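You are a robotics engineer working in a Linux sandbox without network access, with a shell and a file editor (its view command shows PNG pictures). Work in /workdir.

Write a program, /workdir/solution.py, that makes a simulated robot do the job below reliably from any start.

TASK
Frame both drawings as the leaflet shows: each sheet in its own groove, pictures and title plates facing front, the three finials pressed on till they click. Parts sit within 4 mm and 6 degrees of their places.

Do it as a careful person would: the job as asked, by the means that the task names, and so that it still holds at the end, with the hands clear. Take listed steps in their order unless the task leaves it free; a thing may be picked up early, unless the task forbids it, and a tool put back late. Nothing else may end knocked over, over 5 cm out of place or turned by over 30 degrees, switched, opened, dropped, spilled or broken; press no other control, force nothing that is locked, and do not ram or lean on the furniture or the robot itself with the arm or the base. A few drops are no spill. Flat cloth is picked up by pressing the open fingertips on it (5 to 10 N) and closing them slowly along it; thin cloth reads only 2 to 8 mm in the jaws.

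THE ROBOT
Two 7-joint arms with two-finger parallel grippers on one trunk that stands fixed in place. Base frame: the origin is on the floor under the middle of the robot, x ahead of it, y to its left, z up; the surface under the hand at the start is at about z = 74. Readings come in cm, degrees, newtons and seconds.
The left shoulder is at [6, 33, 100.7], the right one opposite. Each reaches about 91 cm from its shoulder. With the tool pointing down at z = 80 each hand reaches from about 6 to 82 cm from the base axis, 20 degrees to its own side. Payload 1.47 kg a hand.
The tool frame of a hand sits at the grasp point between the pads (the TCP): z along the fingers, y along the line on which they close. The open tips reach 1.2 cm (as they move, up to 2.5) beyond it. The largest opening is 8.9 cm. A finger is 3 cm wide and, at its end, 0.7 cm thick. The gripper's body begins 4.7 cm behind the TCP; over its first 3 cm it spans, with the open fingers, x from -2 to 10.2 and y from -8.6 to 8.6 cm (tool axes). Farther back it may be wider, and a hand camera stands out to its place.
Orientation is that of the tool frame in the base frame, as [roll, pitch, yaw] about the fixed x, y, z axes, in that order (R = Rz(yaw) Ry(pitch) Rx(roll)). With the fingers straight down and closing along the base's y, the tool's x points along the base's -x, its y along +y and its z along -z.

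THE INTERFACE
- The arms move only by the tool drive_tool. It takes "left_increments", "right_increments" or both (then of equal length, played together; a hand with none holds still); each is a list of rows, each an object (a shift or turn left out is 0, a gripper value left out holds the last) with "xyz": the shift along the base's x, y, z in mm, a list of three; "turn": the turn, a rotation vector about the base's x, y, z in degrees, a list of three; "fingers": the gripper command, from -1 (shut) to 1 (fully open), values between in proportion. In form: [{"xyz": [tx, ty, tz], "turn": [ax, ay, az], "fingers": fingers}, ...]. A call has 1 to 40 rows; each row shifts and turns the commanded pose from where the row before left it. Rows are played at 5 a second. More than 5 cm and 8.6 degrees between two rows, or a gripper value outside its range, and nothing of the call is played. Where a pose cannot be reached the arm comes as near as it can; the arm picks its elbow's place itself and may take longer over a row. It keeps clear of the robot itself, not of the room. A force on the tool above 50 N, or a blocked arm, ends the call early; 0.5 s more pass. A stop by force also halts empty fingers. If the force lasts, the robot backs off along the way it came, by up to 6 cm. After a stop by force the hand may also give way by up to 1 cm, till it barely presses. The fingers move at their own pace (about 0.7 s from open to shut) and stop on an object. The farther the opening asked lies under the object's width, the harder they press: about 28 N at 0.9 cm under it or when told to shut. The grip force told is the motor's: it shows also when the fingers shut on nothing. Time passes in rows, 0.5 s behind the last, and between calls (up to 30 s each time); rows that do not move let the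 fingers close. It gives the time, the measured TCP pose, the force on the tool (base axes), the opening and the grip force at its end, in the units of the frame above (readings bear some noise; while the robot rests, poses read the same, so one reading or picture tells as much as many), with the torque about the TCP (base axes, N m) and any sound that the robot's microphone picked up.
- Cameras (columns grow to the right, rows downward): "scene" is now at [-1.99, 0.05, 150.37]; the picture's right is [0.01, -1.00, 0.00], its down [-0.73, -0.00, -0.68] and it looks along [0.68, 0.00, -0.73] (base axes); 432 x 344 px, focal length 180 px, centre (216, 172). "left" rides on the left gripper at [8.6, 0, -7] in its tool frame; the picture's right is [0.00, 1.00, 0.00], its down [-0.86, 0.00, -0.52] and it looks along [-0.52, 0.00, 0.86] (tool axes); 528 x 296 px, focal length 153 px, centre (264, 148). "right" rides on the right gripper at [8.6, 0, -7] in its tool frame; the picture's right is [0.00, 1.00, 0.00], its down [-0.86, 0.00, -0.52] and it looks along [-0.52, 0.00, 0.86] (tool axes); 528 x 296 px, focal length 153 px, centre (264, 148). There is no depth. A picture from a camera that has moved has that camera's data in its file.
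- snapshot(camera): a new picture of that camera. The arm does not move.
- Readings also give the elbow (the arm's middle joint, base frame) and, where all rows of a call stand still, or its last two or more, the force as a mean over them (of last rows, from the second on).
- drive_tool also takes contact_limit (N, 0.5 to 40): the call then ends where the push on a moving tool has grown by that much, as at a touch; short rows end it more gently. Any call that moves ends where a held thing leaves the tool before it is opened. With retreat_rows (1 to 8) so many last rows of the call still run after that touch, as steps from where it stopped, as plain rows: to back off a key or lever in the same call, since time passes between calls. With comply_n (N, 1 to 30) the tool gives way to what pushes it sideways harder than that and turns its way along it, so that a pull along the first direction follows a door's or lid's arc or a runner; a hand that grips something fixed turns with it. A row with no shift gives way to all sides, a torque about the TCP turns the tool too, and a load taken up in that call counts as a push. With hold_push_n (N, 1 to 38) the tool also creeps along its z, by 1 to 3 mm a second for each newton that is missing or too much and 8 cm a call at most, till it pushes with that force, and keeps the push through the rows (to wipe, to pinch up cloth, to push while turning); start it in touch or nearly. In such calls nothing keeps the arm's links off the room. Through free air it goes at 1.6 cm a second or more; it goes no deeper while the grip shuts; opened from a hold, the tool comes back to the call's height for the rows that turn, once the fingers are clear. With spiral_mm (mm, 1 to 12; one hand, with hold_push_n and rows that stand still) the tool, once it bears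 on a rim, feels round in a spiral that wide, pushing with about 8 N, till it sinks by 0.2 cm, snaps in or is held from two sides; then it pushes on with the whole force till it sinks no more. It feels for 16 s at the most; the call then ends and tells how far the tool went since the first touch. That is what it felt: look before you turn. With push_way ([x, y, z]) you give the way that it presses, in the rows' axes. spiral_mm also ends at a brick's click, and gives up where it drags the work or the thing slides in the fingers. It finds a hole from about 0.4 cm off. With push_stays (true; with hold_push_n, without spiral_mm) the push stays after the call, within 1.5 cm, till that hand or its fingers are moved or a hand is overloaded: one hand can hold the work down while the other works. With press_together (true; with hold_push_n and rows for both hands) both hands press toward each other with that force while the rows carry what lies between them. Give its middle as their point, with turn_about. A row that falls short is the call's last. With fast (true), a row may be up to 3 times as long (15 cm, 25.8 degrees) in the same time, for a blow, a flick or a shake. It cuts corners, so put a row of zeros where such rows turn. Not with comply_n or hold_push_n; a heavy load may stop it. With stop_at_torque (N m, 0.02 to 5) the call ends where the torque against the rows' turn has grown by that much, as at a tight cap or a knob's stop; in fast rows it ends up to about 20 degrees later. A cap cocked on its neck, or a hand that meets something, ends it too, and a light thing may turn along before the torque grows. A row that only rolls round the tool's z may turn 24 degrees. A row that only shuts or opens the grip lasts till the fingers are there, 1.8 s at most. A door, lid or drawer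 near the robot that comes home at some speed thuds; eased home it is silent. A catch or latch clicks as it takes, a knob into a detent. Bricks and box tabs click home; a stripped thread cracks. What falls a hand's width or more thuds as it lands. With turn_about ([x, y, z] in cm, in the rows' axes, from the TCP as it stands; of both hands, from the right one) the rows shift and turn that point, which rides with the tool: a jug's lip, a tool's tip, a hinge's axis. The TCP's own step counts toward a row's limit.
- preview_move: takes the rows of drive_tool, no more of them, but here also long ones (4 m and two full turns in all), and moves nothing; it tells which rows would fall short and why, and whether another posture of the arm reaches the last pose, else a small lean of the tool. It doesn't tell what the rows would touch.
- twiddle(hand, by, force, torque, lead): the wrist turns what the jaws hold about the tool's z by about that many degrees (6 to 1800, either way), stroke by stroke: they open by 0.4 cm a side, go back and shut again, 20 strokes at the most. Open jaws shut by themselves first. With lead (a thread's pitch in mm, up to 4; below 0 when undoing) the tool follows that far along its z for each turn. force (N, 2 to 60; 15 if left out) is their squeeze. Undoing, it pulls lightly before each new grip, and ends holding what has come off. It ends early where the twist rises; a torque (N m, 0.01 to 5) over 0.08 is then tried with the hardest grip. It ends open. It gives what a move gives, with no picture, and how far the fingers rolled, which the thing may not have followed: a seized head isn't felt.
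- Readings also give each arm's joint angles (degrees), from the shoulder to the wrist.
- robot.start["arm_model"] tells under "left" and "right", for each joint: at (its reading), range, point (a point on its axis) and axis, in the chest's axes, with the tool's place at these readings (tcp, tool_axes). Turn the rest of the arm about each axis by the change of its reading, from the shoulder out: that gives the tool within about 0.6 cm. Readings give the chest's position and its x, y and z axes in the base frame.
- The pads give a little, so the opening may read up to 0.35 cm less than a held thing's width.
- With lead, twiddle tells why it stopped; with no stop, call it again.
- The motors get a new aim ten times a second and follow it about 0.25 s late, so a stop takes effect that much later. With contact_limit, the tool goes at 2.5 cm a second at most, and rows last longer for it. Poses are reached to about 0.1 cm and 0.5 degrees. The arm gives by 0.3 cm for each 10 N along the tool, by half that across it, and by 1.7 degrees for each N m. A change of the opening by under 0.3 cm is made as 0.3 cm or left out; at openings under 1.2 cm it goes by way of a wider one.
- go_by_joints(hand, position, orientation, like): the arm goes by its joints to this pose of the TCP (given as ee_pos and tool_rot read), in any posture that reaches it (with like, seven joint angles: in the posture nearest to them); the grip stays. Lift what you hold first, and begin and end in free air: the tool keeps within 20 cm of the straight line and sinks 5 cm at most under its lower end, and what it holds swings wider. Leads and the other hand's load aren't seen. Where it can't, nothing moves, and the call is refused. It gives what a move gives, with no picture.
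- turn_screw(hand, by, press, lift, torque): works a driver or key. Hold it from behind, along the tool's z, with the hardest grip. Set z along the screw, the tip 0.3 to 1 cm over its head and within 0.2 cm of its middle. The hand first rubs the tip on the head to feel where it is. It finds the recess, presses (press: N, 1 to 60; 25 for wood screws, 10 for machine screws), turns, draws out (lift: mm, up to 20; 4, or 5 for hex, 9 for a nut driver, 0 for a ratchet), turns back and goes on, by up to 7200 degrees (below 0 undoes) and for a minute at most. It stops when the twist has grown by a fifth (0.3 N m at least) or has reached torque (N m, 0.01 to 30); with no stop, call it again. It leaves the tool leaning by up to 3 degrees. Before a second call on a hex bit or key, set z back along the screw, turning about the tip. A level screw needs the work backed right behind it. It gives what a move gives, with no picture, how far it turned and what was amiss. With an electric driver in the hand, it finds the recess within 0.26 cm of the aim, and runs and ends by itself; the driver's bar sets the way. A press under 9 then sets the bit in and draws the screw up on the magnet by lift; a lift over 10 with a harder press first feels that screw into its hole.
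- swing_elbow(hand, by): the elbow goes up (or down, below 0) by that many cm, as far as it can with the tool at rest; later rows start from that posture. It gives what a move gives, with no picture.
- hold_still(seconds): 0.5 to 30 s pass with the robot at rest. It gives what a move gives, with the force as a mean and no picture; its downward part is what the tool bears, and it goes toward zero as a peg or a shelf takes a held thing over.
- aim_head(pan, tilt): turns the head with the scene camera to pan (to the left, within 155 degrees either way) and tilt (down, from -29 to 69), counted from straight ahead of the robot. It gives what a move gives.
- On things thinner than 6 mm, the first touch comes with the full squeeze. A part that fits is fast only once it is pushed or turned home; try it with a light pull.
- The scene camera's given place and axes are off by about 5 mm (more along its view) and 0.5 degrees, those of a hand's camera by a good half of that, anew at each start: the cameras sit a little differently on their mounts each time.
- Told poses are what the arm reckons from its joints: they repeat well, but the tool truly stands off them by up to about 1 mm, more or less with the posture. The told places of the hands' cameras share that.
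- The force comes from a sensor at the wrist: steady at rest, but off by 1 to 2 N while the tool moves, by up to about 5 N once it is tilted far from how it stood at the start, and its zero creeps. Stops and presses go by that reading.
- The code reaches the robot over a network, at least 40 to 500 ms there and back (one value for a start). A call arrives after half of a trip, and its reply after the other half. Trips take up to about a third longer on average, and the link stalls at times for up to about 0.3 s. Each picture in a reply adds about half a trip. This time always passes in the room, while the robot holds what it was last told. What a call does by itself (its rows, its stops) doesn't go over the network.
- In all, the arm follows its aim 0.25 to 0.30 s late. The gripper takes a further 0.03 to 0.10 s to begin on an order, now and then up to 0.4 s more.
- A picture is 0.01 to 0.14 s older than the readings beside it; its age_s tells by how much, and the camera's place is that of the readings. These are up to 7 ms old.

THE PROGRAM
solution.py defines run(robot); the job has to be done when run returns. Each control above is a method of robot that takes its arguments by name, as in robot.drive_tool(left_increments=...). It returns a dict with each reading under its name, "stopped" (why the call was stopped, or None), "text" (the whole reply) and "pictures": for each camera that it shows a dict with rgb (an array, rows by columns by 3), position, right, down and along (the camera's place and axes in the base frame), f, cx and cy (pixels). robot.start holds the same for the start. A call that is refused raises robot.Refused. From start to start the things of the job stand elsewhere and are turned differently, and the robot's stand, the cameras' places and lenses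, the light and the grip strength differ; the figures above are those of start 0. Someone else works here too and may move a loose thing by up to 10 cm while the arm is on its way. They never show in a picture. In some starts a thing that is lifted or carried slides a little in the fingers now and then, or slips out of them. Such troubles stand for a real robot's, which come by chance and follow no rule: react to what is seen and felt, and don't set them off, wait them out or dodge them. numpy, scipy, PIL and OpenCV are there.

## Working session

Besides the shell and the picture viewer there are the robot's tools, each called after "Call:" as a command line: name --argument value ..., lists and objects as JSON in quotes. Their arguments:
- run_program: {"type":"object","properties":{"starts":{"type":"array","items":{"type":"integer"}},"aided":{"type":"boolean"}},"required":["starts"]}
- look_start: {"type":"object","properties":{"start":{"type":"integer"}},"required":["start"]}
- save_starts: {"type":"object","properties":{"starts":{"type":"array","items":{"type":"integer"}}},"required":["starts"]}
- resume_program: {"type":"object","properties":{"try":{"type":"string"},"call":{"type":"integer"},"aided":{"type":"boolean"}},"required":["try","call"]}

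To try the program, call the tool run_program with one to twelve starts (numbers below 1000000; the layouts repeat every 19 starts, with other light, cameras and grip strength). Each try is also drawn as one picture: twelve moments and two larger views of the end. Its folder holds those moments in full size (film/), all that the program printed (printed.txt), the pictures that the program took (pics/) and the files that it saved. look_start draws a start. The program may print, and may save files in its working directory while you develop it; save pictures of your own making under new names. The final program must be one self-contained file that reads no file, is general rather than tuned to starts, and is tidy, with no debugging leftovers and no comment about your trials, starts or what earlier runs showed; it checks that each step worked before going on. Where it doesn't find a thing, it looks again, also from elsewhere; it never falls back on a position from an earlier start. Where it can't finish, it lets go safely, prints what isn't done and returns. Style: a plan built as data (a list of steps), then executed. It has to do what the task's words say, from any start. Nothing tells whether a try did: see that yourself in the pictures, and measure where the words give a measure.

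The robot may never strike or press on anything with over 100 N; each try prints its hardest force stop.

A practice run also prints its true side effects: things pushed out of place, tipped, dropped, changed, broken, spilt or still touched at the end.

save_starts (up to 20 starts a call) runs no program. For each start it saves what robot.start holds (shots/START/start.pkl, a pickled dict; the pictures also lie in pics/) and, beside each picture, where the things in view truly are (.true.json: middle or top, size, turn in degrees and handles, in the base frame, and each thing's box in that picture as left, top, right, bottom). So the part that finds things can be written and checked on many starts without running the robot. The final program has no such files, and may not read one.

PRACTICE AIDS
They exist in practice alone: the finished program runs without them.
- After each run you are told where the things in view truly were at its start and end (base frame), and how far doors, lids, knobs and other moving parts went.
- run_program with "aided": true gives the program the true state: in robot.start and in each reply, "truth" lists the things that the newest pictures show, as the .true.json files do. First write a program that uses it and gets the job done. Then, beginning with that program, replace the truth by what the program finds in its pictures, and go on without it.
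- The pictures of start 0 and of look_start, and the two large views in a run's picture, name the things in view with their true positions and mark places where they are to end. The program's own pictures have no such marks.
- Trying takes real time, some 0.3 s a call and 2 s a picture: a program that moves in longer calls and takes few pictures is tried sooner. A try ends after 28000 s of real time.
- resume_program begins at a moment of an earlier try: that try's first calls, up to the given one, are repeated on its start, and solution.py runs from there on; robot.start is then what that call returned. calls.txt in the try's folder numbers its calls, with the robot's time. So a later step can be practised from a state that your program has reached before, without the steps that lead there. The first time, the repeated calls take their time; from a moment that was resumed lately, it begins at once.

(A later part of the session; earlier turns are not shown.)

```bash
cd /workdir; cat src/i_find.py
```

```text
# ---------------------------------------------------------------------------- finding parts

Sighting = namedtuple("Sighting", "pose merit")


def home_of(shop, part):
    return shop.racks[part.side].pose @ part.home


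def seat_of(shop, part):
    return shop.plinth.pose @ part.seat


def about_middle(shape, turn):
    return pose(shape.middle) @ turn @ pose(-shape.middle)


def underside(shape, at):
    return apply(at, shape.corners)[:, 2].min()


def settled(shop, part, at):
    """The pose, put right where the part nearly rests in one of its usual ways; else None."""
    up = at[2, :3]
    downs = [sign * rest[2, :3] for rest in part.kind.rests for sign in ((1,) if rest is SAME else (1, -1))]
    if part.kind is KNOB:
        downs = [Z, np.r_[np.sin(np.radians(85)) * unit(up[:2] + 1e-9), np.cos(np.radians(85))]]
    nearest = max(downs, key=lambda way: way @ up)
    change = about_middle(part.shape, pose(axes=Rotation.align_vectors([up], [nearest])[0].as_matrix()))
    if np.linalg.norm(apply(change, part.shape.corners) - part.shape.corners, axis=1).max() > 0.8:
        return None
    at = at @ change
    ground = shop.ground(apply(at, part.shape.filling))[:, 2].max()
    gap = underside(part.shape, at) - ground
    return moved(at, -gap * Z) if abs(gap) < 0.7 else None


def sight(shop, part, views, evidence, start):
    """Fits a loose part to the views. Its merit, up to 1, tells how well edges and colour agree."""
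    others, lever = shop.things(part), np.degrees(0.3 / part.shape.radius)

    def fitted(at, spread, bonus):
        fit = fit_edges([(part.shape, SAME)], at, spread, views, others, pose(apply(at, part.shape.middle)))
        edges = fit.share * fit.support / (fit.support + 2) * (apply(fit.pose, part.shape.middle)[0] < TABLE_BACK - 2)
        sunk = max(TABLE - 0.15 - underside(part.shape, fit.pose), 0)
        return Sighting(fit.pose, bonus - 0.3 * sunk + np.sqrt(edges * evidence.overlap(Placed(part.shape, fit.pose))))

    free = fitted(start, [0.3] * 3 + [2 * lever] * 3, 0.0)
    rests = [settled(shop, part, at) for at in (free.pose, start)]
    resting = [fitted(at, [0.2, 0.2, 0.04, 0.2, 0.2, lever], 0.05) for at in rests if at is not None]
    return max([free] + resting, key=lambda seen: seen.merit)


def best_way_round(shop, part, views, evidence, at):
    """The best sighting near a pose, also with the part turned end for end and rolled over."""
    turns = [SAME] if at[2, 2] > 0.9 else [SAME, spin(at[2, :3] * (1, 1, 0), 180)]
    if part.shape.flat:
        turns = [SAME, spin(Y, 90)]
    rolls = [SAME, spin(Z, 90)] if part.shape is POST else [SAME]
    starts = [at @ about_middle(part.shape, turn @ roll) for turn in turns for roll in rolls]
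    return max((sight(shop, part, views, evidence, start) for start in starts), key=lambda seen: seen.merit)


def beneath(part, at):
    """Whether a lost part was last seen right over this pose, so that it may have dropped into it."""
    return part.last_seen is not None and np.linalg.norm(between(at, part.last_seen)[0][:2]) < 3 and apart(at, part.last_seen)[1] < 25


def hunt(shop, part, views, about=None, within=None):
    """The likeliest place of a loose part in the views, on the whole table or near a spot."""
    evidence, shape = Evidence(views, part.shape.colours[0], shop.things(part)), part.shape
    spots = shop.spots(min(1.0, shape.radius / 4), about, within)
    starts = [at for rest in part.kind.rests for at in evidence.sweep(shape, [rest], spots, 2)]
    tumble = np.r_[[shape.radius / 10] * 3, 8, 8, 8]
    tumbled = evidence.sweep(shape, part.kind.rests, spots + 0.4 * shape.radius * Z, 1) + starts[::2]
    if shape.radius > 3:
        scattered = [evidence.improve(shape, at, 1.5 * tumble) for at in evidence.scatter(shape, spots, 16)]
        tumbled += evidence.choose(shape, np.array(scattered), 4)
    starts += [evidence.improve(shape, evidence.improve(shape, start, tumble), tumble / 2) for start in tumbled]
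    starts += [at for at in (home_of(shop, part), seat_of(shop, part)) if beneath(part, at)]
    best = max((sight(shop, part, views, evidence, start) for start in starts), key=lambda seen: seen.merit)
    return max(best, best_way_round(shop, part, views, evidence, best.pose), key=lambda seen: seen.merit)


def presence(shop, part, views, at):
    """How well the views show the part at a pose: above 0.45 if it is there."""
    others = shop.things(part)
    fit = fit_edges([(part.shape, SAME)], at, [0.08, 0.08, 0.05, 1.2, 0.3, 0.5], views, others)
    if COLOURS[part.shape.colours[0]].faint:
        return fit.share + 0.15
    return fit.share + 0.2 * Evidence(views, part.shape.colours[0], others).on(part.shape.filling, fit.pose[None])[0]


def pieces_of(shop, body):
    return [(body.shape, SAME)] + [(part.shape, part.place) for part in shop.carried_by(body) if part.kind is not PANE]


def refit(shop, body, views, start, spread, about=None, focus=np.inf):
    """Fits a rack or the plinth, with all that stands in it."""
    return fit_edges(pieces_of(shop, body), start, spread, views, shop.things(body, *shop.carried_by(body)), about, focus)


def find_stand(shop, body, views, spots, yaws):
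    """Looks for a rack or the plinth on these spots of the table; tells whether it is there."""
    evidence = Evidence(views, body.shape.colours[0], shop.things(body, *shop.carried_by(body)))
    top, starts = PLINTH_TOP if body is shop.plinth else RACK_TOP, []
    for found in evidence.sweep(body.shape, [SAME], spots, 3, yaws):
        if body is shop.plinth:
            found = evidence.improve(body.shape, levelled(found, top), np.array([1, 1, 0, 0, 0, 4]))
            starts += [found, found @ HALF_TURN]
        else:
            starts += [levelled(found, top) @ shift(x, y) for x in (-2, 0, 2) for y in (-2, 0, 2)]
    fits = [refit(shop, body, views, start, [1, 1, 0.1, 0.1, 0.1, 3]) for start in starts]
    fit = max(fits, key=lambda fit: fit.support * fit.share)
    if body.known:
        kept = refit(shop, body, views, body.pose, [0.2, 0.2, 0.1, 0.1, 0.1, 0.5])
        if kept.support * kept.share > 0.85 * fit.support * fit.share:
            return True
    if fit.share > 0.55:
        body.put(levelled(fit.pose, top))
        body.complaints = 0
    return fit.share > 0.55


def find_stands(shop):
    """Finds racks and plinth with the scene camera, turning the head where one does not show."""
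    missing = shop.stands
    for aim in (None, (0, 55), (20, 50), (-20, 50)):
        if aim is not None:
            shop.link.call("aim_head", pan=aim[0], tilt=aim[1])
        views, spots = [shop.look("scene")], shop.spots(1.0)
        spots[:, 2] = TABLE
        for body in list(missing):
            sign = next((SIGNS[side] for side, one in shop.racks.items() if one is body), 0)
            if find_stand(shop, body, views, spots[sign * spots[:, 1] >= 10 * abs(sign)], (0,) if sign else range(0, 180, 12)):
                missing.remove(body)
        if not missing:
            return views[0]
    raise Trouble(f"the {missing[0].name} is not to be seen")


def anchor(shop, body, view, spot):
    """Puts a rack or the plinth where a close view has it, most exactly near a spot. Raises if it has been moved."""
    start = levelled(body.pose, PLINTH_TOP if body is shop.plinth else RACK_TOP)
    about = pose(spot, start[:3, :3])
    fit = refit(shop, body, [view], start, [0.2, 0.2, 0.015, 0.04, 0.04, 0.6], about)
    if fit.length < 25:
        return fit
    if fit.share < 0.56:
        wide = refit(shop, body, [view], start, [0.8, 0.8, 0.015, 0.04, 0.04, 3.0], about)
        fit = wide if wide.share > fit.share + 0.08 else fit
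    if fit.share < 0.52 - 0.08 * body.complaints:
        body.complaints += 1
        raise Trouble(f"the {body.name} is not where it was")
    body.put(refit(shop, body, [view], fit.pose, [0.15, 0.15, 0.05, 0.15, 0.15, 0.3], about, focus=8).pose)
    return fit


def stripes(view, others, at):
    """How strongly the +x face of a post at this pose shows grooves; None where the view does not tell."""
    across = np.arange(-2, 2, 0.1) * GROOVE_PITCH
    points = apply(at, corners([1.1], across, np.arange(1.5, 12.6, 1.0))).reshape(len(across), -1, 3)
    pixels, depth = view.project(points)
    seen = view.shows(pixels, depth).all(axis=0) & ~view.hidden(points[::13].reshape(-1, 3), others).reshape(4, -1).any(axis=0)
    seen &= unit(view.pose[:3, 3] - points[20, 5]) @ at[:3, 0] > 0.3
    seen &= np.linalg.norm(pixels[-1] - pixels[0], axis=1) > 11
    if seen.sum() < 3:
        return None
    lightness = view.sample(view.tints[0], pixels[:, seen])
    lightness -= np.polynomial.polynomial.polyvander(across, 1) @ np.polynomial.polynomial.polyfit(across, lightness, 1)
    return float(np.abs((lightness * np.exp(2j * np.pi * across / GROOVE_PITCH)[:, None]).mean()))


def grooves_turned(shop, part, views):
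    """Whether an end post has its grooves on the other side than thought; None where the views do not tell."""
    faces = [[stripes(view, shop.things(part), part.pose @ turn) for view in views] for turn in (SAME, HALF_TURN)]
    front, back = (max((value for value in face if value is not None), default=None) for face in faces)
    if front is not None and back is not None:
        return back > front
    if front is not None or back is not None:
        return front < 0.025 if back is None else back > 0.025
    return None


def ink(shop, part, views, at):
    """How much darker than its paper the front of a drawing at this pose is, on a grid; NaN where no view shows it."""
    points = apply(at, corners(np.linspace(-4.2, 4.2, 15), [-SHEET_THICKNESS / 2], np.linspace(2, 12, 18)))
    total, count = np.zeros(len(points)), np.zeros(len(points))
    for view in views:
        pixels, depth = view.project(points)
        seen = view.shows(pixels, depth) & ~view.hidden(points, shop.things(part))
        if unit(points.mean(axis=0) - view.pose[:3, 3]) @ at[:3, 1] > 0.35 and seen.mean() > 0.5:
            lightness = view.sample(cv2.GaussianBlur(view.tints[0], (0, 0), 0.3 * view.focal / depth.mean()), pixels)
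            total, count = total + seen * (np.median(lightness[seen]) - lightness), count + seen
    return total / np.where(count > 0, count, np.nan)


def resemblance(shop, part, views, at):
    """From -0.5 to 0.5, how well the views show the drawing's picture on a sheet at this pose; 0 if they do not tell."""
    both = np.array([part.picture, ink(shop, part, views, at)])
    both = both[:, ~np.isnan(both).any(axis=0)]
    if both.shape[1] < 80:
        return 0.0
    (learnt, shared), (_, seen) = np.cov(both)
    return shared / np.sqrt(learnt * max(seen, 0.2 * learnt)) - 0.5


def right_way_round(shop, part, views, at, before):
    """Of the poses with the same outline, the one that is turned least from before, unless a picture says otherwise.
    A plain sheet has its top at its higher end."""
    def merit(turned):
        told = turned[2, 2] if part.picture is None else resemblance(shop, part, views, turned)
        return told - 0.0005 * apart(turned, before)[1]

    turns = [SAME] + [about_middle(part.shape, spin(axis, 180)) for axis in (X, Y, Z) if part.shape.flat]
    return max((at @ turn for turn in turns), key=merit)


def lodge(shop, part):
    """Where a loose part stands just as in its home or its seat, it is taken to be there."""
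    for carrier, place in ((shop.racks[part.side], part.home), (shop.plinth, part.seat)):
        there = carrier.pose @ place
        if np.linalg.norm(apply(there, part.shape.middle) - part.middle) < 0.35 and apart(there, part.pose)[1] < 6:
            part.put(there, carrier)


def folds_near(shop, part, views):
    """Points beside a part that the cloth on the table may take up."""
    outline = apply(part.pose, part.shape.corners)
    low, high = outline.min(axis=0) - 3, outline.max(axis=0) + 3
    points = corners(np.arange(low[0], high[0], 0.6), np.arange(low[1], high[1], 0.6), TABLE + np.arange(0.2, 5, 0.6))
    points = points[part.shape.distance(apply(inverse(part.pose), points)) > 0]
    return points[Evidence(views, "cloth", shop.things()).at(points) > 0.6]


def inspect(shop, part):
    """Looks at a loose part from several sides and notes how it lies; tells whether it was there."""
    hand, views, used = shop.hands_for(part.middle)[0], [], []
    for count in range(1, 6):
        tool = viewpoint(shop, hand, part, used, 15 + 0.8 * part.shape.radius)
        if tool is None:
            break
        used.append(tool)
        try:
            travel(shop, hand, tool, FULL_OPENING)
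        except Trouble:
            continue
        views.append(shop.look(hand.side))
        if len(views) >= 2:
            evidence = Evidence(views, part.shape.colours[0], shop.things(part))
            seen = best_way_round(shop, part, views, evidence, part.pose)
            if seen.merit < 0.72:
                seen = max(seen, hunt(shop, part, views, part.middle, 13), key=lambda one: one.merit)
            if seen.merit > 0.5:
                part.put(right_way_round(shop, part, views, seen.pose, part.pose))
                turned_over = grooves_turned(shop, part, views) if part.kind is END_POST else False
                if turned_over:
                    part.put(part.pose @ HALF_TURN)
                unread = part.picture is not None and part.pose[2, 1] < 0.7 and resemblance(shop, part, views, part.pose) == 0
                if turned_over is not None and seen.merit > 0.8 - 0.05 * count and not (unread and count < 5):
                    part.folds = folds_near(shop, part, views)
                    lodge(shop, part)
                    return True
    return False


def overview(shop, hand, spot, sides=(0, 45, 90)):
    """Views of the table around a spot, from above and from aslant."""
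    views = []
    for side in sides:
        tilt = 25 * max(1 - abs(side) / 75, 0)
        back = heading(side * hand.sign) * (2.5 - side / 14) - 9.5 * X
        goal = hand.chain.within_reach(pointing_down(np.r_[spot[:2], 100.0] + back, side * hand.sign, tilt))
        try:
            travel(shop, hand, above(shop, hand, moved(goal, -3 * Z), FULL_OPENING), FULL_OPENING)
            views.append(shop.look(hand.side))
        except Trouble:
            continue
    return views


def survey(shop):
    """Finds the racks, the plinth and the parts, and learns how the cameras sit on their mounts."""
    for hand in shop.hands.values():
        hand.swing_home()
    for part in shop.parts.values():
        part.place, part.carrier = part.home, shop.racks[part.side]
    scene, views = find_stands(shop), {}
    for side, hand in shop.hands.items():
        views[side] = [shop.look(side)] + overview(shop, hand, shop.racks[side].pose[:3, 3], (90, 45, 0, -60))
        park(shop, hand)
        if len(views[side]) < 4:
            raise Trouble(f"the {side} rack could not be looked over")
        learn_mount(shop, views[side][1:], [shop.racks[side], shop.plinth])
    learn_mount(shop, [scene], shop.stands, trusted=True)
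    spots = shop.spots(2.0) + Z
    blue = Evidence([scene] + views["left"] + views["right"], "cloth", shop.things()).at(spots) > 0.6
    shop.cloth = [Placed(TUFT, pose(spot)) for spot in spots[blue]]
    gone = [part for part in shop.parts.values() if presence(shop, part, views[part.side][1:], part.pose) < 0.45]
    for part in shop.parts.values():
        if part in gone:
            part.lose()
        elif part.kind.name == "drawing":
            part.picture = ink(shop, part, [scene], part.pose)
    for part in gone:
        seen = hunt(shop, part, views[part.side], part.last_seen[:3, 3], 14 + 2.5 * part.shape.radius)
        if seen.merit > 0.45:
            part.put(seen.pose)


def learn_mount(shop, views, bodies, trusted=False):
    """Calibrates the camera of these views on racks and plinth, whose places improve too unless they are trusted."""
    rough = [1.0, 1.0, 0.3, 0.3, 0.3, 1.5]
    for spread in (rough, [0.25, 0.25, 0.2, 0.3, 0.3, 0.5], [0.1, 0.1, 0.1, 0.15, 0.15, 0.15]):
        sightings = []
        for body in bodies:
            others = shop.things(body)
            pieces = pieces_of(shop, body) if spread is rough else [(body.shape, SAME)]
            fits = [fit_edges(pieces, body.pose, spread, [view], others) for view in views]
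            matches = [match for fit in fits if fit.share > 0.45 for match in fit.matches]
            sightings.append((body.pose, ARM_DOUBT if trusted else ON_TABLE, matches))
        for body, at in zip(bodies, calibrate(views[0].camera, sightings)):
            if not trusted:
                body.put(at)
```

```bash
cd /workdir; cat src/j_plinth.py src/k_fit.py
```

```text
# ---------------------------------------------------------------------------- sliding things over the table

class Floor:
    """The room that a body has when it is slid about. A state is the place of its middle and how far it has turned."""

    ORIGIN, FINE, CELL = np.array([0.0, -80.0]), 4, np.array([1.5, 1.5, 10.0])

    def __init__(self, shop, body, others=()):
        self.start, self.middle = body.pose, body.middle[:2]
        free = np.zeros((160 * self.FINE, 100 * self.FINE), np.uint8)
        cv2.rectangle(free, *self.cells([(TABLE_FRONT, shop.midline - SAFE_SIDE), (TABLE_BACK + 1, TABLE_SIDE)]).tolist(), 1, -1)
        for shape, at in [*shop.things(body), *others]:
            cv2.fillConvexPoly(free, cv2.convexHull(self.cells(apply(at, shape.corners)[:, :2])), 0)
        self.map = (cv2.distanceTransform(free, cv2.DIST_L2, 5) - cv2.distanceTransform(1 - free, cv2.DIST_L2, 5)) / self.FINE
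        outline = apply(body.pose, body.shape.corners)[:, :2] - self.middle
        outline = outline[ConvexHull(outline).vertices] @ (1, 1j)
        self.outline = np.concatenate([np.linspace(a, b, 1 + int(abs(b - a) / 1.5)) for a, b in zip(outline, np.roll(outline, 1))])
        self.units = np.array([1, 1, np.radians(body.shape.radius / 2)])

    def cells(self, points):
        return np.round((points - self.ORIGIN) * self.FINE).astype(np.int32).clip(0, (100 * self.FINE - 1, 160 * self.FINE - 1))

    def room(self, states):
        points = (states[..., :2] @ (1, 1j))[..., None] + np.exp(1j * np.radians(states[..., 2:])) * self.outline
        cells = self.cells(np.stack([points.real, points.imag], axis=-1))
        return self.map[cells[..., 1], cells[..., 0]].min(axis=-1)

    def pose(self, state):
        return shift(*state[:2]) @ spin(Z, state[2]) @ shift(*-self.middle) @ self.start

    def state(self, at):
        change = at @ inverse(self.start)
        return np.r_[apply(change, np.r_[self.middle, 0])[:2], bearing(change[:3, 0])]

    def courses(self, goals):
        """For each state that can be reached, cheapest first: its cost and the poses on the way to it."""
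        home = np.r_[self.middle, 0]
        low = np.r_[((15, -TABLE_SIDE) - self.middle) // self.CELL[:2], -27].astype(int)
        steps = np.moveaxis(np.indices((48, int(2 * TABLE_SIDE / self.CELL[1]) + 2, 55)), 0, -1)
        states = home + (steps + low) * self.CELL
        rooms = np.array([self.room(layer) for layer in states])
        least = min(self.room(home) - 0.5, 0.3)
        tolls = np.where(rooms > least, 1 + 3 * (2 - rooms).clip(0) ** 2, np.inf).ravel()
        nodes = np.arange(rooms.size).reshape(rooms.shape)
        pairs = [(np.delete(nodes, -1, axis).ravel(), np.delete(nodes, 0, axis).ravel()) for axis in range(3)]
        costs = np.concatenate([(tolls[a] + tolls[b]) / 2 * size for (a, b), size in zip(pairs, self.CELL * self.units)])
        graph = sparse.csr_matrix((costs, np.concatenate(pairs, axis=1)), shape=(rooms.size,) * 2)
        totals, before = dijkstra(graph, directed=False, indices=nodes[tuple(-low)], return_predecessors=True)
        goals = [goal + (0, 0, whole) for goal in goals for whole in (-360, 0, 360) if abs(goal[2] + whole) < 270]
        ends = [nodes[tuple((np.round((goal - home) / self.CELL).astype(int) - low).clip(0, np.array(nodes.shape) - 1))] for goal in goals]
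        for node, goal in sorted(zip(ends, goals), key=lambda pair: totals[pair[0]]):
            if np.isfinite(totals[node]):
                chain = [node]
                while before[chain[-1]] >= 0:
                    chain.append(before[chain[-1]])
                yield totals[node], self.straightened(np.vstack([states.reshape(-1, 3)[chain[::-1]], goal]))

    def straightened(self, states):
        rooms, first, poses = self.room(states), 0, [self.start]
        while first < len(states) - 1:
            for last in range(len(states) - 1, first, -1):
                line = np.linspace(states[first], states[last], 2 + int(np.linalg.norm((states[last] - states[first]) * self.units)))
                if self.room(line).mean() > min(rooms[first:last + 1].mean(), 2.0) - 0.3 and (
                        self.room(line).min() > min(rooms[first:last + 1].min(), 1.5) - 0.2):
                    break
            poses += map(self.pose, line[1:])
            first = last
        return poses


Shove = namedtuple("Shove", "cost hand hold course", defaults=[None] * 3)


def best_shove(shop, body, course, holds, limit=np.inf):
    """The hand and the hold by which a body is slid the farthest along a course in comfort."""
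    best = Shove(limit)
    marks = sorted({*range(0, len(course), 3), len(course) - 1})
    for hand in shop.hands.values():
        obstacles, standing = shop.obstacles(hand, body), Obstacles(shop.things(body, *shop.stands))
        for hold in sorted(holds, key=lambda hold: hold.cost):
            tools, fingers = [at @ hold.tool for at in course], gripper(hold.opening)
            cost = hold.cost + 0.01 * np.dot(apart(tools[0], hand.park), (10, 1)) + 2 * body.failures(hand, tools[0])
            if cost > best.cost or min(obstacles.gap(fingers, moved(tools[0], z * Z)) for z in (0.5, 3, 6)) < 0.4:
                continue
            cost += 15 * max(1.2 - standing.gap(fingers, tools[0]), 0)
            for joints in postures(hand, tools[0], obstacles):
                worst = strain(joints)
                for mark in marks[1:]:
                    joints = hand.chain.follow([tools[mark]], joints)
                    if joints is None or obstacles.gap(fingers, moved(tools[mark], 0.5 * Z)) < 0.4 or cost + worst > best.cost:
                        break
                    worst = max(worst, strain(joints))
                    total = cost + worst + (10 + 40 * (1 - mark / marks[-1]) if mark < marks[-1] else 0)
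                    best = min(best, Shove(total, hand, hold, course[:mark + 1]), key=lambda shove: shove.cost)
    return best


def socket_holds():
    """Ways to pinch the plinth between its front and a socket, with the corner of one fingertip in the socket."""
    result = []
    for socket, tilt, side in itertools.product((0, -1, 1), (30, -30), (1, -1)):
        way = apply(spin(Y, tilt), -Z)
        corner = (socket * POST_PITCH - 0.32 * np.sign(way[0]), -2.08, -0.42)
        tool = frame(corner, way, side * X)
        result.append(Hold(tool @ shift(1.5 * np.sign(tool[2, 0]), 0, -tip_reach(6.2)), 5.05, 6.2, 8 * abs(socket) + 2 * (tool[2, 0] < 0)))
    return result


def shove_plinth(shop, hand, hold, course):
    plinth = shop.plinth
    travel(shop, hand, above(shop, hand, course[0] @ hold.tool, hold.opening), hold.opening, [at @ hold.tool for at in course[::4]])
    anchor(shop, plinth, shop.look(hand.side), apply(course[0] @ hold.tool, 2 * Z))
    error = inverse(course[0]) @ levelled(plinth.pose, PLINTH_TOP)
    tools = [at @ blend(error, SAME, min(i / 6, 1)) @ hold.tool for i, at in enumerate(course)]
    hand.move(moved(tools[0], 1.0 * Z))
    hand.move(tools[0], pace=0.25, contact_limit=3)
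    gripped = hand.pose[2, 3] < tools[0][2, 3] + 0.2
    if gripped:
        hand.fingers(0)
        gripped = abs(hand.opening - hold.width) < 0.4
        if gripped:
            with contextlib.suppress(Slipped):
                hand.move(*tools[1:], pace=0.4, contact_limit=25)
            plinth.put(levelled(hand.pose @ inverse(hold.tool), PLINTH_TOP))
        hand.fingers(hold.opening)
    hand.nudge(7 * Z, rest=1)
    if not gripped:
        raise Trouble("the plinth could not be gripped")
    anchor(shop, plinth, shop.look(hand.side), plinth.middle)


def bring_plinth(shop):
    """Slides the plinth to where both hands work well, with its front to the robot."""
    nearest = min(body.middle[0] for body in shop.racks.values())
    place = shift(np.clip(nearest - 10, 48, 54), shop.midline, PLINTH_TOP) @ spin(Z, -90)
    for _ in range(8):
        shop.plinth.put(levelled(shop.plinth.pose, PLINTH_TOP))
        way, turn = apart(shop.plinth.pose, place)
        if way < 3.5 and turn < 8 and abs(shop.plinth.pose[1, 3] - place[1, 3]) < 1.5:
            return
        floor = Floor(shop, shop.plinth)
        _, course = next(floor.courses([floor.state(moved(place, x * X)) for x in (0, -1.5, -3)]), (None, None))
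        shove = course and best_shove(shop, shop.plinth, course, socket_holds())
        if not shove or shove.hand is None:
            raise Trouble("the plinth is hemmed in")
        shove_plinth(shop, *shove[1:])
    raise Trouble("the plinth does not come to its place")


# ---------------------------------------------------------------------------- taking and fitting parts

AWKWARD = 60


def whereabouts(shop, part):
    """The places where a lost part may be, likeliest first, each with what carries it there. Looks about as needed."""
    spot, home = part.last_seen[:3, 3], home_of(shop, part)
    hand = shop.hands_for(spot)[0]
    park(shop, hand)
    views = [shop.look("scene")] + overview(shop, hand, spot)
    seen = hunt(shop, part, views, spot, 26)
    if seen.merit > 0.55:
        yield seen.pose, None
    near = np.linalg.norm(home[:2, 3] - spot[:2]) < 12
    if near and len(part.shunned) < 2 and seen.merit < 0.75 and presence(shop, part, views[1:], home) > 0.5:
        yield home, shop.racks[part.side]
    if 0.4 < seen.merit <= 0.55:
        yield seen.pose, None
    for hand in shop.hands_for(spot):
        views += [view for x in (45, 68) for view in overview(shop, hand, (x, 28 * hand.sign), (0, 90))]
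        seen = hunt(shop, part, views)
        if seen.merit > 0.4:
            yield seen.pose, None


def locate(shop, part):
    """Makes sure of where a part is before it is reached for."""
    if part.known and (part.carrier is not None or inspect(shop, part)):
        return
    if part.known:
        part.lose()
    for at, carrier in whereabouts(shop, part):
        part.put(at if carrier else right_way_round(shop, part, [], at, part.last_seen), carrier)
        if carrier or inspect(shop, part):
            return
        part.place = None
    raise Trouble(f"the {part.name} is not to be found")


def seat_stance(shop, hand, part):
    return Stance(shop, hand, part, seat_of(shop, part), 0.6 * part.kind.inside, part.kind.mouth + 0.4)


def best_carry(shop, part):
    """The best way to the seat: with the hand on the part's side, or with the other one where that is awkward."""
    best = None
    for extra, hand in zip((0, 12), shop.hands_for(part.middle)):
        limit = np.inf if best is None else best.cost - extra
        if limit > 18:
            carry = plan_carry(Stance(shop, hand, part, part.pose), seat_stance(shop, hand, part), limit)
            best = best if carry is None else carry._replace(cost=carry.cost + extra)
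    return best


def free_place(shop, part, hand, turn):
    """A pose in which a part, turned so, rests on the table near a hand and clear of all else; or None."""
    others, at = Obstacles(shop.things(part)), turn @ pose(-part.shape.middle)
    at = moved(at, (TABLE - underside(part.shape, at)) * Z)
    spots = [moved(at, (x, y * hand.sign, 0)) for x, y in ((38, 32), (36, 42), (36, 24), (46, 46), (32, 14))]
    return next((spot for spot in spots if others.gap(part.shape, spot) > 3.5), None)


def stops(shop, hand, part):
    """The ways to put a part down, each with what speaks against it; the last is to keep it turned as it is."""
    for cost, turn in [(0, turn) for turn in part.kind.stops] + [(25, pose(axes=part.pose[:3, :3]))]:
        place = free_place(shop, part, hand, turn)
        if place is not None:
            yield cost, Stance(shop, hand, part, place, 1.2)


def stopover(shop, part, limit):
    """A carry to a place on the table from which the part goes to its seat at less than this cost in all; or None.
    As a last resort it only brings the part into the open."""
    for hand in shop.hands_for(part.middle):
        start, seat, best = Stance(shop, hand, part, part.pose), seat_stance(shop, hand, part), None
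        for cost, stop in stops(shop, hand, part):
            first = plan_carry(start, stop, limit - cost)
            if first:
                second = plan_carry(Stance(shop, hand, part, stop.at), seat, min(limit - first.cost, AWKWARD))
                cost += first.cost + (second.cost if second else 2 * AWKWARD)
                if cost < limit:
                    best, limit = first._replace(stop=stop.at), cost - 8
        if best is not None:
            return best
    return None


def choose_carry(shop, part):
    """The way to the seat or, where that is awkward, to a place where the part lies better; or None."""
    carry = best_carry(shop, part)
    if carry is None or carry.cost > AWKWARD:
        carry = stopover(shop, part, np.inf if carry is None else carry.cost) or carry
    return carry


def confirm(shop, part, view):
    """Corrects a part's place by a view from just above it. Raises if it is no longer there."""
    if part.carrier is not None:
        anchor(shop, part.carrier, view, part.middle)
        there = presence(shop, part, [view], part.pose) > 0.3
    else:
        fit = fit_edges([(part.shape, SAME)], part.pose, [0.12, 0.12, 0.05, 0.3, 0.3, 1.0], [view], shop.things(part), pose(part.middle))
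        there = Evidence([view], part.shape.colours[0], shop.things(part)).overlap(Placed(part.shape, fit.pose)) * fit.share > 0.15
        part.put(fit.pose)
    if not there:
        part.lose()
        raise Trouble(f"the {part.name} is not where it was")


def take(shop, part, carry):
    """Grips a part and lifts it out."""
    hand, hold = carry.hand, carry.hold
    grip, way = inverse(part.pose) @ carry.take, way_out(carry.take)
    part.shunned.append((hand, carry.take))
    travel(shop, hand, above(shop, hand, carry.take, hold.opening, way), hold.opening, [at_height(carry.leave, carry.take[2, 3] + 10)])
    confirm(shop, part, shop.look(hand.side))
    goal = part.pose @ grip
    hover = moved(goal, (between(goal, hand.aim)[0] @ way - 1.2) * way)
    hand.move(*map(hand.chain.within_reach, stations(hand.aim, hover, pace=1.0)), rest=1)
    descent = [*map(hand.chain.within_reach, stations(hand.aim, goal, pace=0.5)[:-1]), goal]
    hand.move(*map(hand.corrected, descent), contact_limit=5)
    if hand.pose[2, 3] < goal[2, 3] + 0.35:
        if part.shape.flat and abs(part.pose[2, 1]) > 0.95:
            hand.nudge(-0.8 * Z, pace=0.12, contact_limit=1.5)
            hand.move(hand.aim @ shift(z=tip_reach(hold.opening) - tip_reach(hold.width)))
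        missed = untwist(inverse(hand.pose) @ goal) * (1, 0, 1, 0, 1, 0)
        hand.fingers(0)
        if abs(hand.opening - hold.width) < min(0.4, 0.6 * hold.width):
            doubt = (0.07, part.kind.wobble) if part.carrier is not None else (0.12, max(part.kind.wobble, 1.0))
            part.take_up(carry, twist(missed) @ inverse(grip), doubt)
            hand.nudge(2.0 * way, pace=0.7)
            return
        hand.fingers(hold.opening)
    hand.move(above(shop, hand, goal, hold.opening, way))
    part.lose()
    raise Trouble(f"the {part.name} could not be gripped")


def check_grip(hand, part):
    if hand.opening < 0.12:
        raise Slipped(f"the {hand.side} hand lost the {part.name}")


def measure(shop, hand, part):
    """Looks at the frame and at how the part sits in the fingers; tells whether it is the right way round."""
    check_grip(hand, part)
    mouth = apply(seat_of(shop, part), (part.kind.mouth + part.shape.low[2]) * Z)
    views = [shop.look(hand.side)]
    anchor(shop, shop.plinth, views[0], mouth)
    if part.shape.radius > 8 and part.kind is not TOP_RAIL:
        scene = shop.look("scene")
        fit = refit(shop, shop.plinth, [scene], shop.plinth.pose, [0.15, 0.15, 0.15, 0.02, 0.02, 0.02], pose(mouth))
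        if fit.share > 0.5:
            scene.camera.offset = inverse(scene.told) @ shop.plinth.pose @ inverse(fit.pose) @ scene.pose
            views.append(scene)
    others, pieces = shop.things(part), [(part.shape, SAME)]
    spread = [part.doubt[0], 0.02, 0.15, 0.1, part.doubt[1], part.kind.slew]
    fits = [(fit_edges(pieces, moved(hand.pose @ part.gripped, -slide * Z), spread, views, others, hand.pose), slide)
            for slide in np.arange(0, 3, 0.4)]
    wariness = fits[0][0].length * 0.035
    fit, slide = max(fits, key=lambda pair: pair[0].support - 0.35 * pair[0].length
                     - wariness * (abs(pair[1] - part.slide) + 1.5 * (pair[1] != part.slide)))
    if fit.share > 0.3:
        part.put(fit.pose, hand)
        part.slide = slide
    if part.strayed and part.picture is not None:
        part.put(right_way_round(shop, part, views, part.pose, part.pose), hand)
    return apart(part.place, part.gripped)[1] < 90


def aim_over_seat(shop, hand, part, height, offset=(0, 0)):
    """The pose to tell the hand so that its part stands this high over the seat."""
    seat = seat_of(shop, part)
    target = min((seat @ turn for turn in part.kind.alike), key=lambda at: apart(at, part.pose)[1])
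    return hand.corrected(moved(target, seat[:3, :3] @ (*offset, height)) @ inverse(part.place))


def height_over_seat(shop, part):
    return (inverse(seat_of(shop, part)) @ part.pose)[2, 3]


def lowest_height(shop, hand, part):
    """How near to its seat the part can be brought before the fingers meet something."""
    obstacles = shop.obstacles(hand, part)
    return next((z for z in np.arange(-0.8, part.kind.mouth, 0.1)
                 if obstacles.gap(gripper(round(hand.opening, 1)), aim_over_seat(shop, hand, part, z)) > 0.1), part.kind.mouth)


def hover_over_seat(shop, hand, part):
    """Where the hand holds its part to look at it and at its seat. The rail is held in front, or it would hide the pins."""
    carry = part.carry
    leave = min(seat_stance(shop, hand, part).tools(carry.hold), key=lambda tool: apart(tool, carry.leave)[1], default=carry.leave)
    aside = -4.5 * shop.plinth.pose[:3, 1] * (part.kind is TOP_RAIL)
    return above(shop, hand, moved(leave, aside + (part.kind.mouth + SLIDE - 2.0) * Z), carry.hold.opening)


def insert(shop, hand, part):
    """Lowers the held part into its seat; where it meets a rim, tries beside that spot."""
    kind = part.kind
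    if kind is TOP_RAIL:
        hand.move(aim_over_seat(shop, hand, part, height_over_seat(shop, part)))
    hand.move(aim_over_seat(shop, hand, part, kind.mouth + 1.0), pace=1.0, contact_limit=5)
    for count in range(24):
        if count % 6 == 0:
            hand.move(rest=1)
            measure(shop, hand, part)
        offset = 0.6 * np.sqrt(count) * heading(137.5 * count)[:2] * kind.play
        floor = lowest_height(shop, hand, part)
        hand.move(aim_over_seat(shop, hand, part, kind.mouth + 0.35, offset), pace=1.0, rest=1)
        first = max(floor, kind.mouth - 1.2)
        met = hand.move(aim_over_seat(shop, hand, part, first, offset), pace=0.2, contact_limit=3.5)
        if not met and first > floor:
            hand.nudge((floor - first) * Z, pace=0.5 if first - floor > 2 else 0.2, contact_limit=6)
        check_grip(hand, part)
        if height_over_seat(shop, part) < kind.inside:
            return
        hand.nudge((kind.mouth + 0.5 - height_over_seat(shop, part)) * Z, pace=1.0)
    raise Trouble(f"the {part.name} does not go in")


def let_go(hand, opening):
    hand.fingers(opening)
    hand.nudge(1.5 * way_out(hand.aim), pace=0.7)


def withdraw(shop, hand, opening):
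    hand.move(above(shop, hand, hand.aim, opening, way_out(hand.aim)), rest=1)


def set_down(shop, hand, part, place):
    """Lowers the held part onto the table."""
    goal, opening = place @ inverse(part.place), part.carry.hold.opening
    travel(shop, hand, above(shop, hand, moved(goal, 1.5 * Z), opening))
    hand.move(hand.corrected(moved(goal, -0.5 * Z)), pace=0.25, contact_limit=3)
    check_grip(hand, part)
    part.put(place)
    let_go(hand, opening)
    withdraw(shop, hand, opening)


def put_aside(shop, hand, part):
    """Puts the held part down in the way that suits the grip best."""
    hold = part.carry.hold._replace(tool=inverse(part.place))
    choices = [(cost + stop.grasp(hold).cost, stop.at) for cost, stop in stops(shop, hand, part)]
    if not choices:
        raise Trouble(f"there is no room to put the {part.name} down")
    set_down(shop, hand, part, min(choices, key=lambda pair: pair[0])[1])


def check_seated(shop, hand, part):
    view = shop.look(hand.side)
    anchor(shop, shop.plinth, view, part.middle)
    if presence(shop, part, [view], part.pose) < 0.3:
        part.lose()
        raise Trouble(f"the {part.name} is not in its place")


def deliver(shop, hand, part):
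    """Takes the held part to its seat, or to the place where it is to be taken anew."""
    if part.carry.stop is not None:
        set_down(shop, hand, part, part.carry.stop)
        return
    travel(shop, hand, hover_over_seat(shop, hand, part))
    if not measure(shop, hand, part):
        put_aside(shop, hand, part)
        return
    insert(shop, hand, part)
    part.place, part.carrier = part.seat, shop.plinth
    let_go(hand, part.carry.hold.opening)
    check_seated(shop, hand, part)
    withdraw(shop, hand, part.carry.hold.opening)


def fit_part(shop, name):
    """Takes a part from where it is and puts it into its seat."""
    part = shop.parts[name]
    for _ in range(7):
        if not part.held:
            locate(shop, part)
            if part.carrier is shop.plinth:
                return
            carry = choose_carry(shop, part)
            if carry is not None:
                take(shop, part, carry)
            elif part.carrier is None and (part.shape.flat or part.put_off):
                recover(shop, part)
            else:
                part.put_off = True
                raise Blocked(f"the {name} cannot be taken as it lies")
        if part.held:
            deliver(shop, part.carrier, part)
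    if part.carrier is not shop.plinth:
        raise Trouble(f"the {name} does not come to lie well")


def press_finial(shop, name):
    """Presses a finial down with the shut fingertips till it clicks."""
    fit_part(shop, name)
    part = shop.parts[name]
    top = apply(part.pose, FINIAL.high[2] * Z)
    hand = shop.hands_for(top + 3 * SIGNS[part.side] * Y)[0]
    touch = pointing_down(top + tip_reach(0) * Z, bearing(top - hand.chain.points[0]))
    travel(shop, hand, above(shop, hand, touch, 3.0), 3.0)
    check_seated(shop, hand, part)
    touch = pose(apply(part.pose, FINIAL.high[2] * Z) + tip_reach(0) * Z, touch[:3, :3])
    hand.move(moved(touch, 1.2 * Z), opening=0.0, rest=3)
    free = hand.force
    shop.link.heard("snap")
    hand.move(moved(touch, -0.6 * Z), pace=0.2, contact_limit=3)
    start, clicked = hand.pose, False
    for _ in range(16):
        clicked, push = shop.link.heard("snap"), (hand.force - free)[2]
        if clicked or push > 46.5 or hand.pose[2, 3] < touch[2, 3] - 1.5:
            break
        drift = (start[:3, 3] - hand.pose[:3, 3]) * (1, 1, 0)
        hand.nudge(drift - np.clip((48 - push) * 0.04, 0.1, 0.4) * Z, pace=0.12, rest=1)
    hand.move(moved(start, 0.5 * Z), pace=0.7)
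    hand.move(above(shop, hand, start, 0.0))
    if not clicked:
        raise Trouble(f"the {name} did not click")
```

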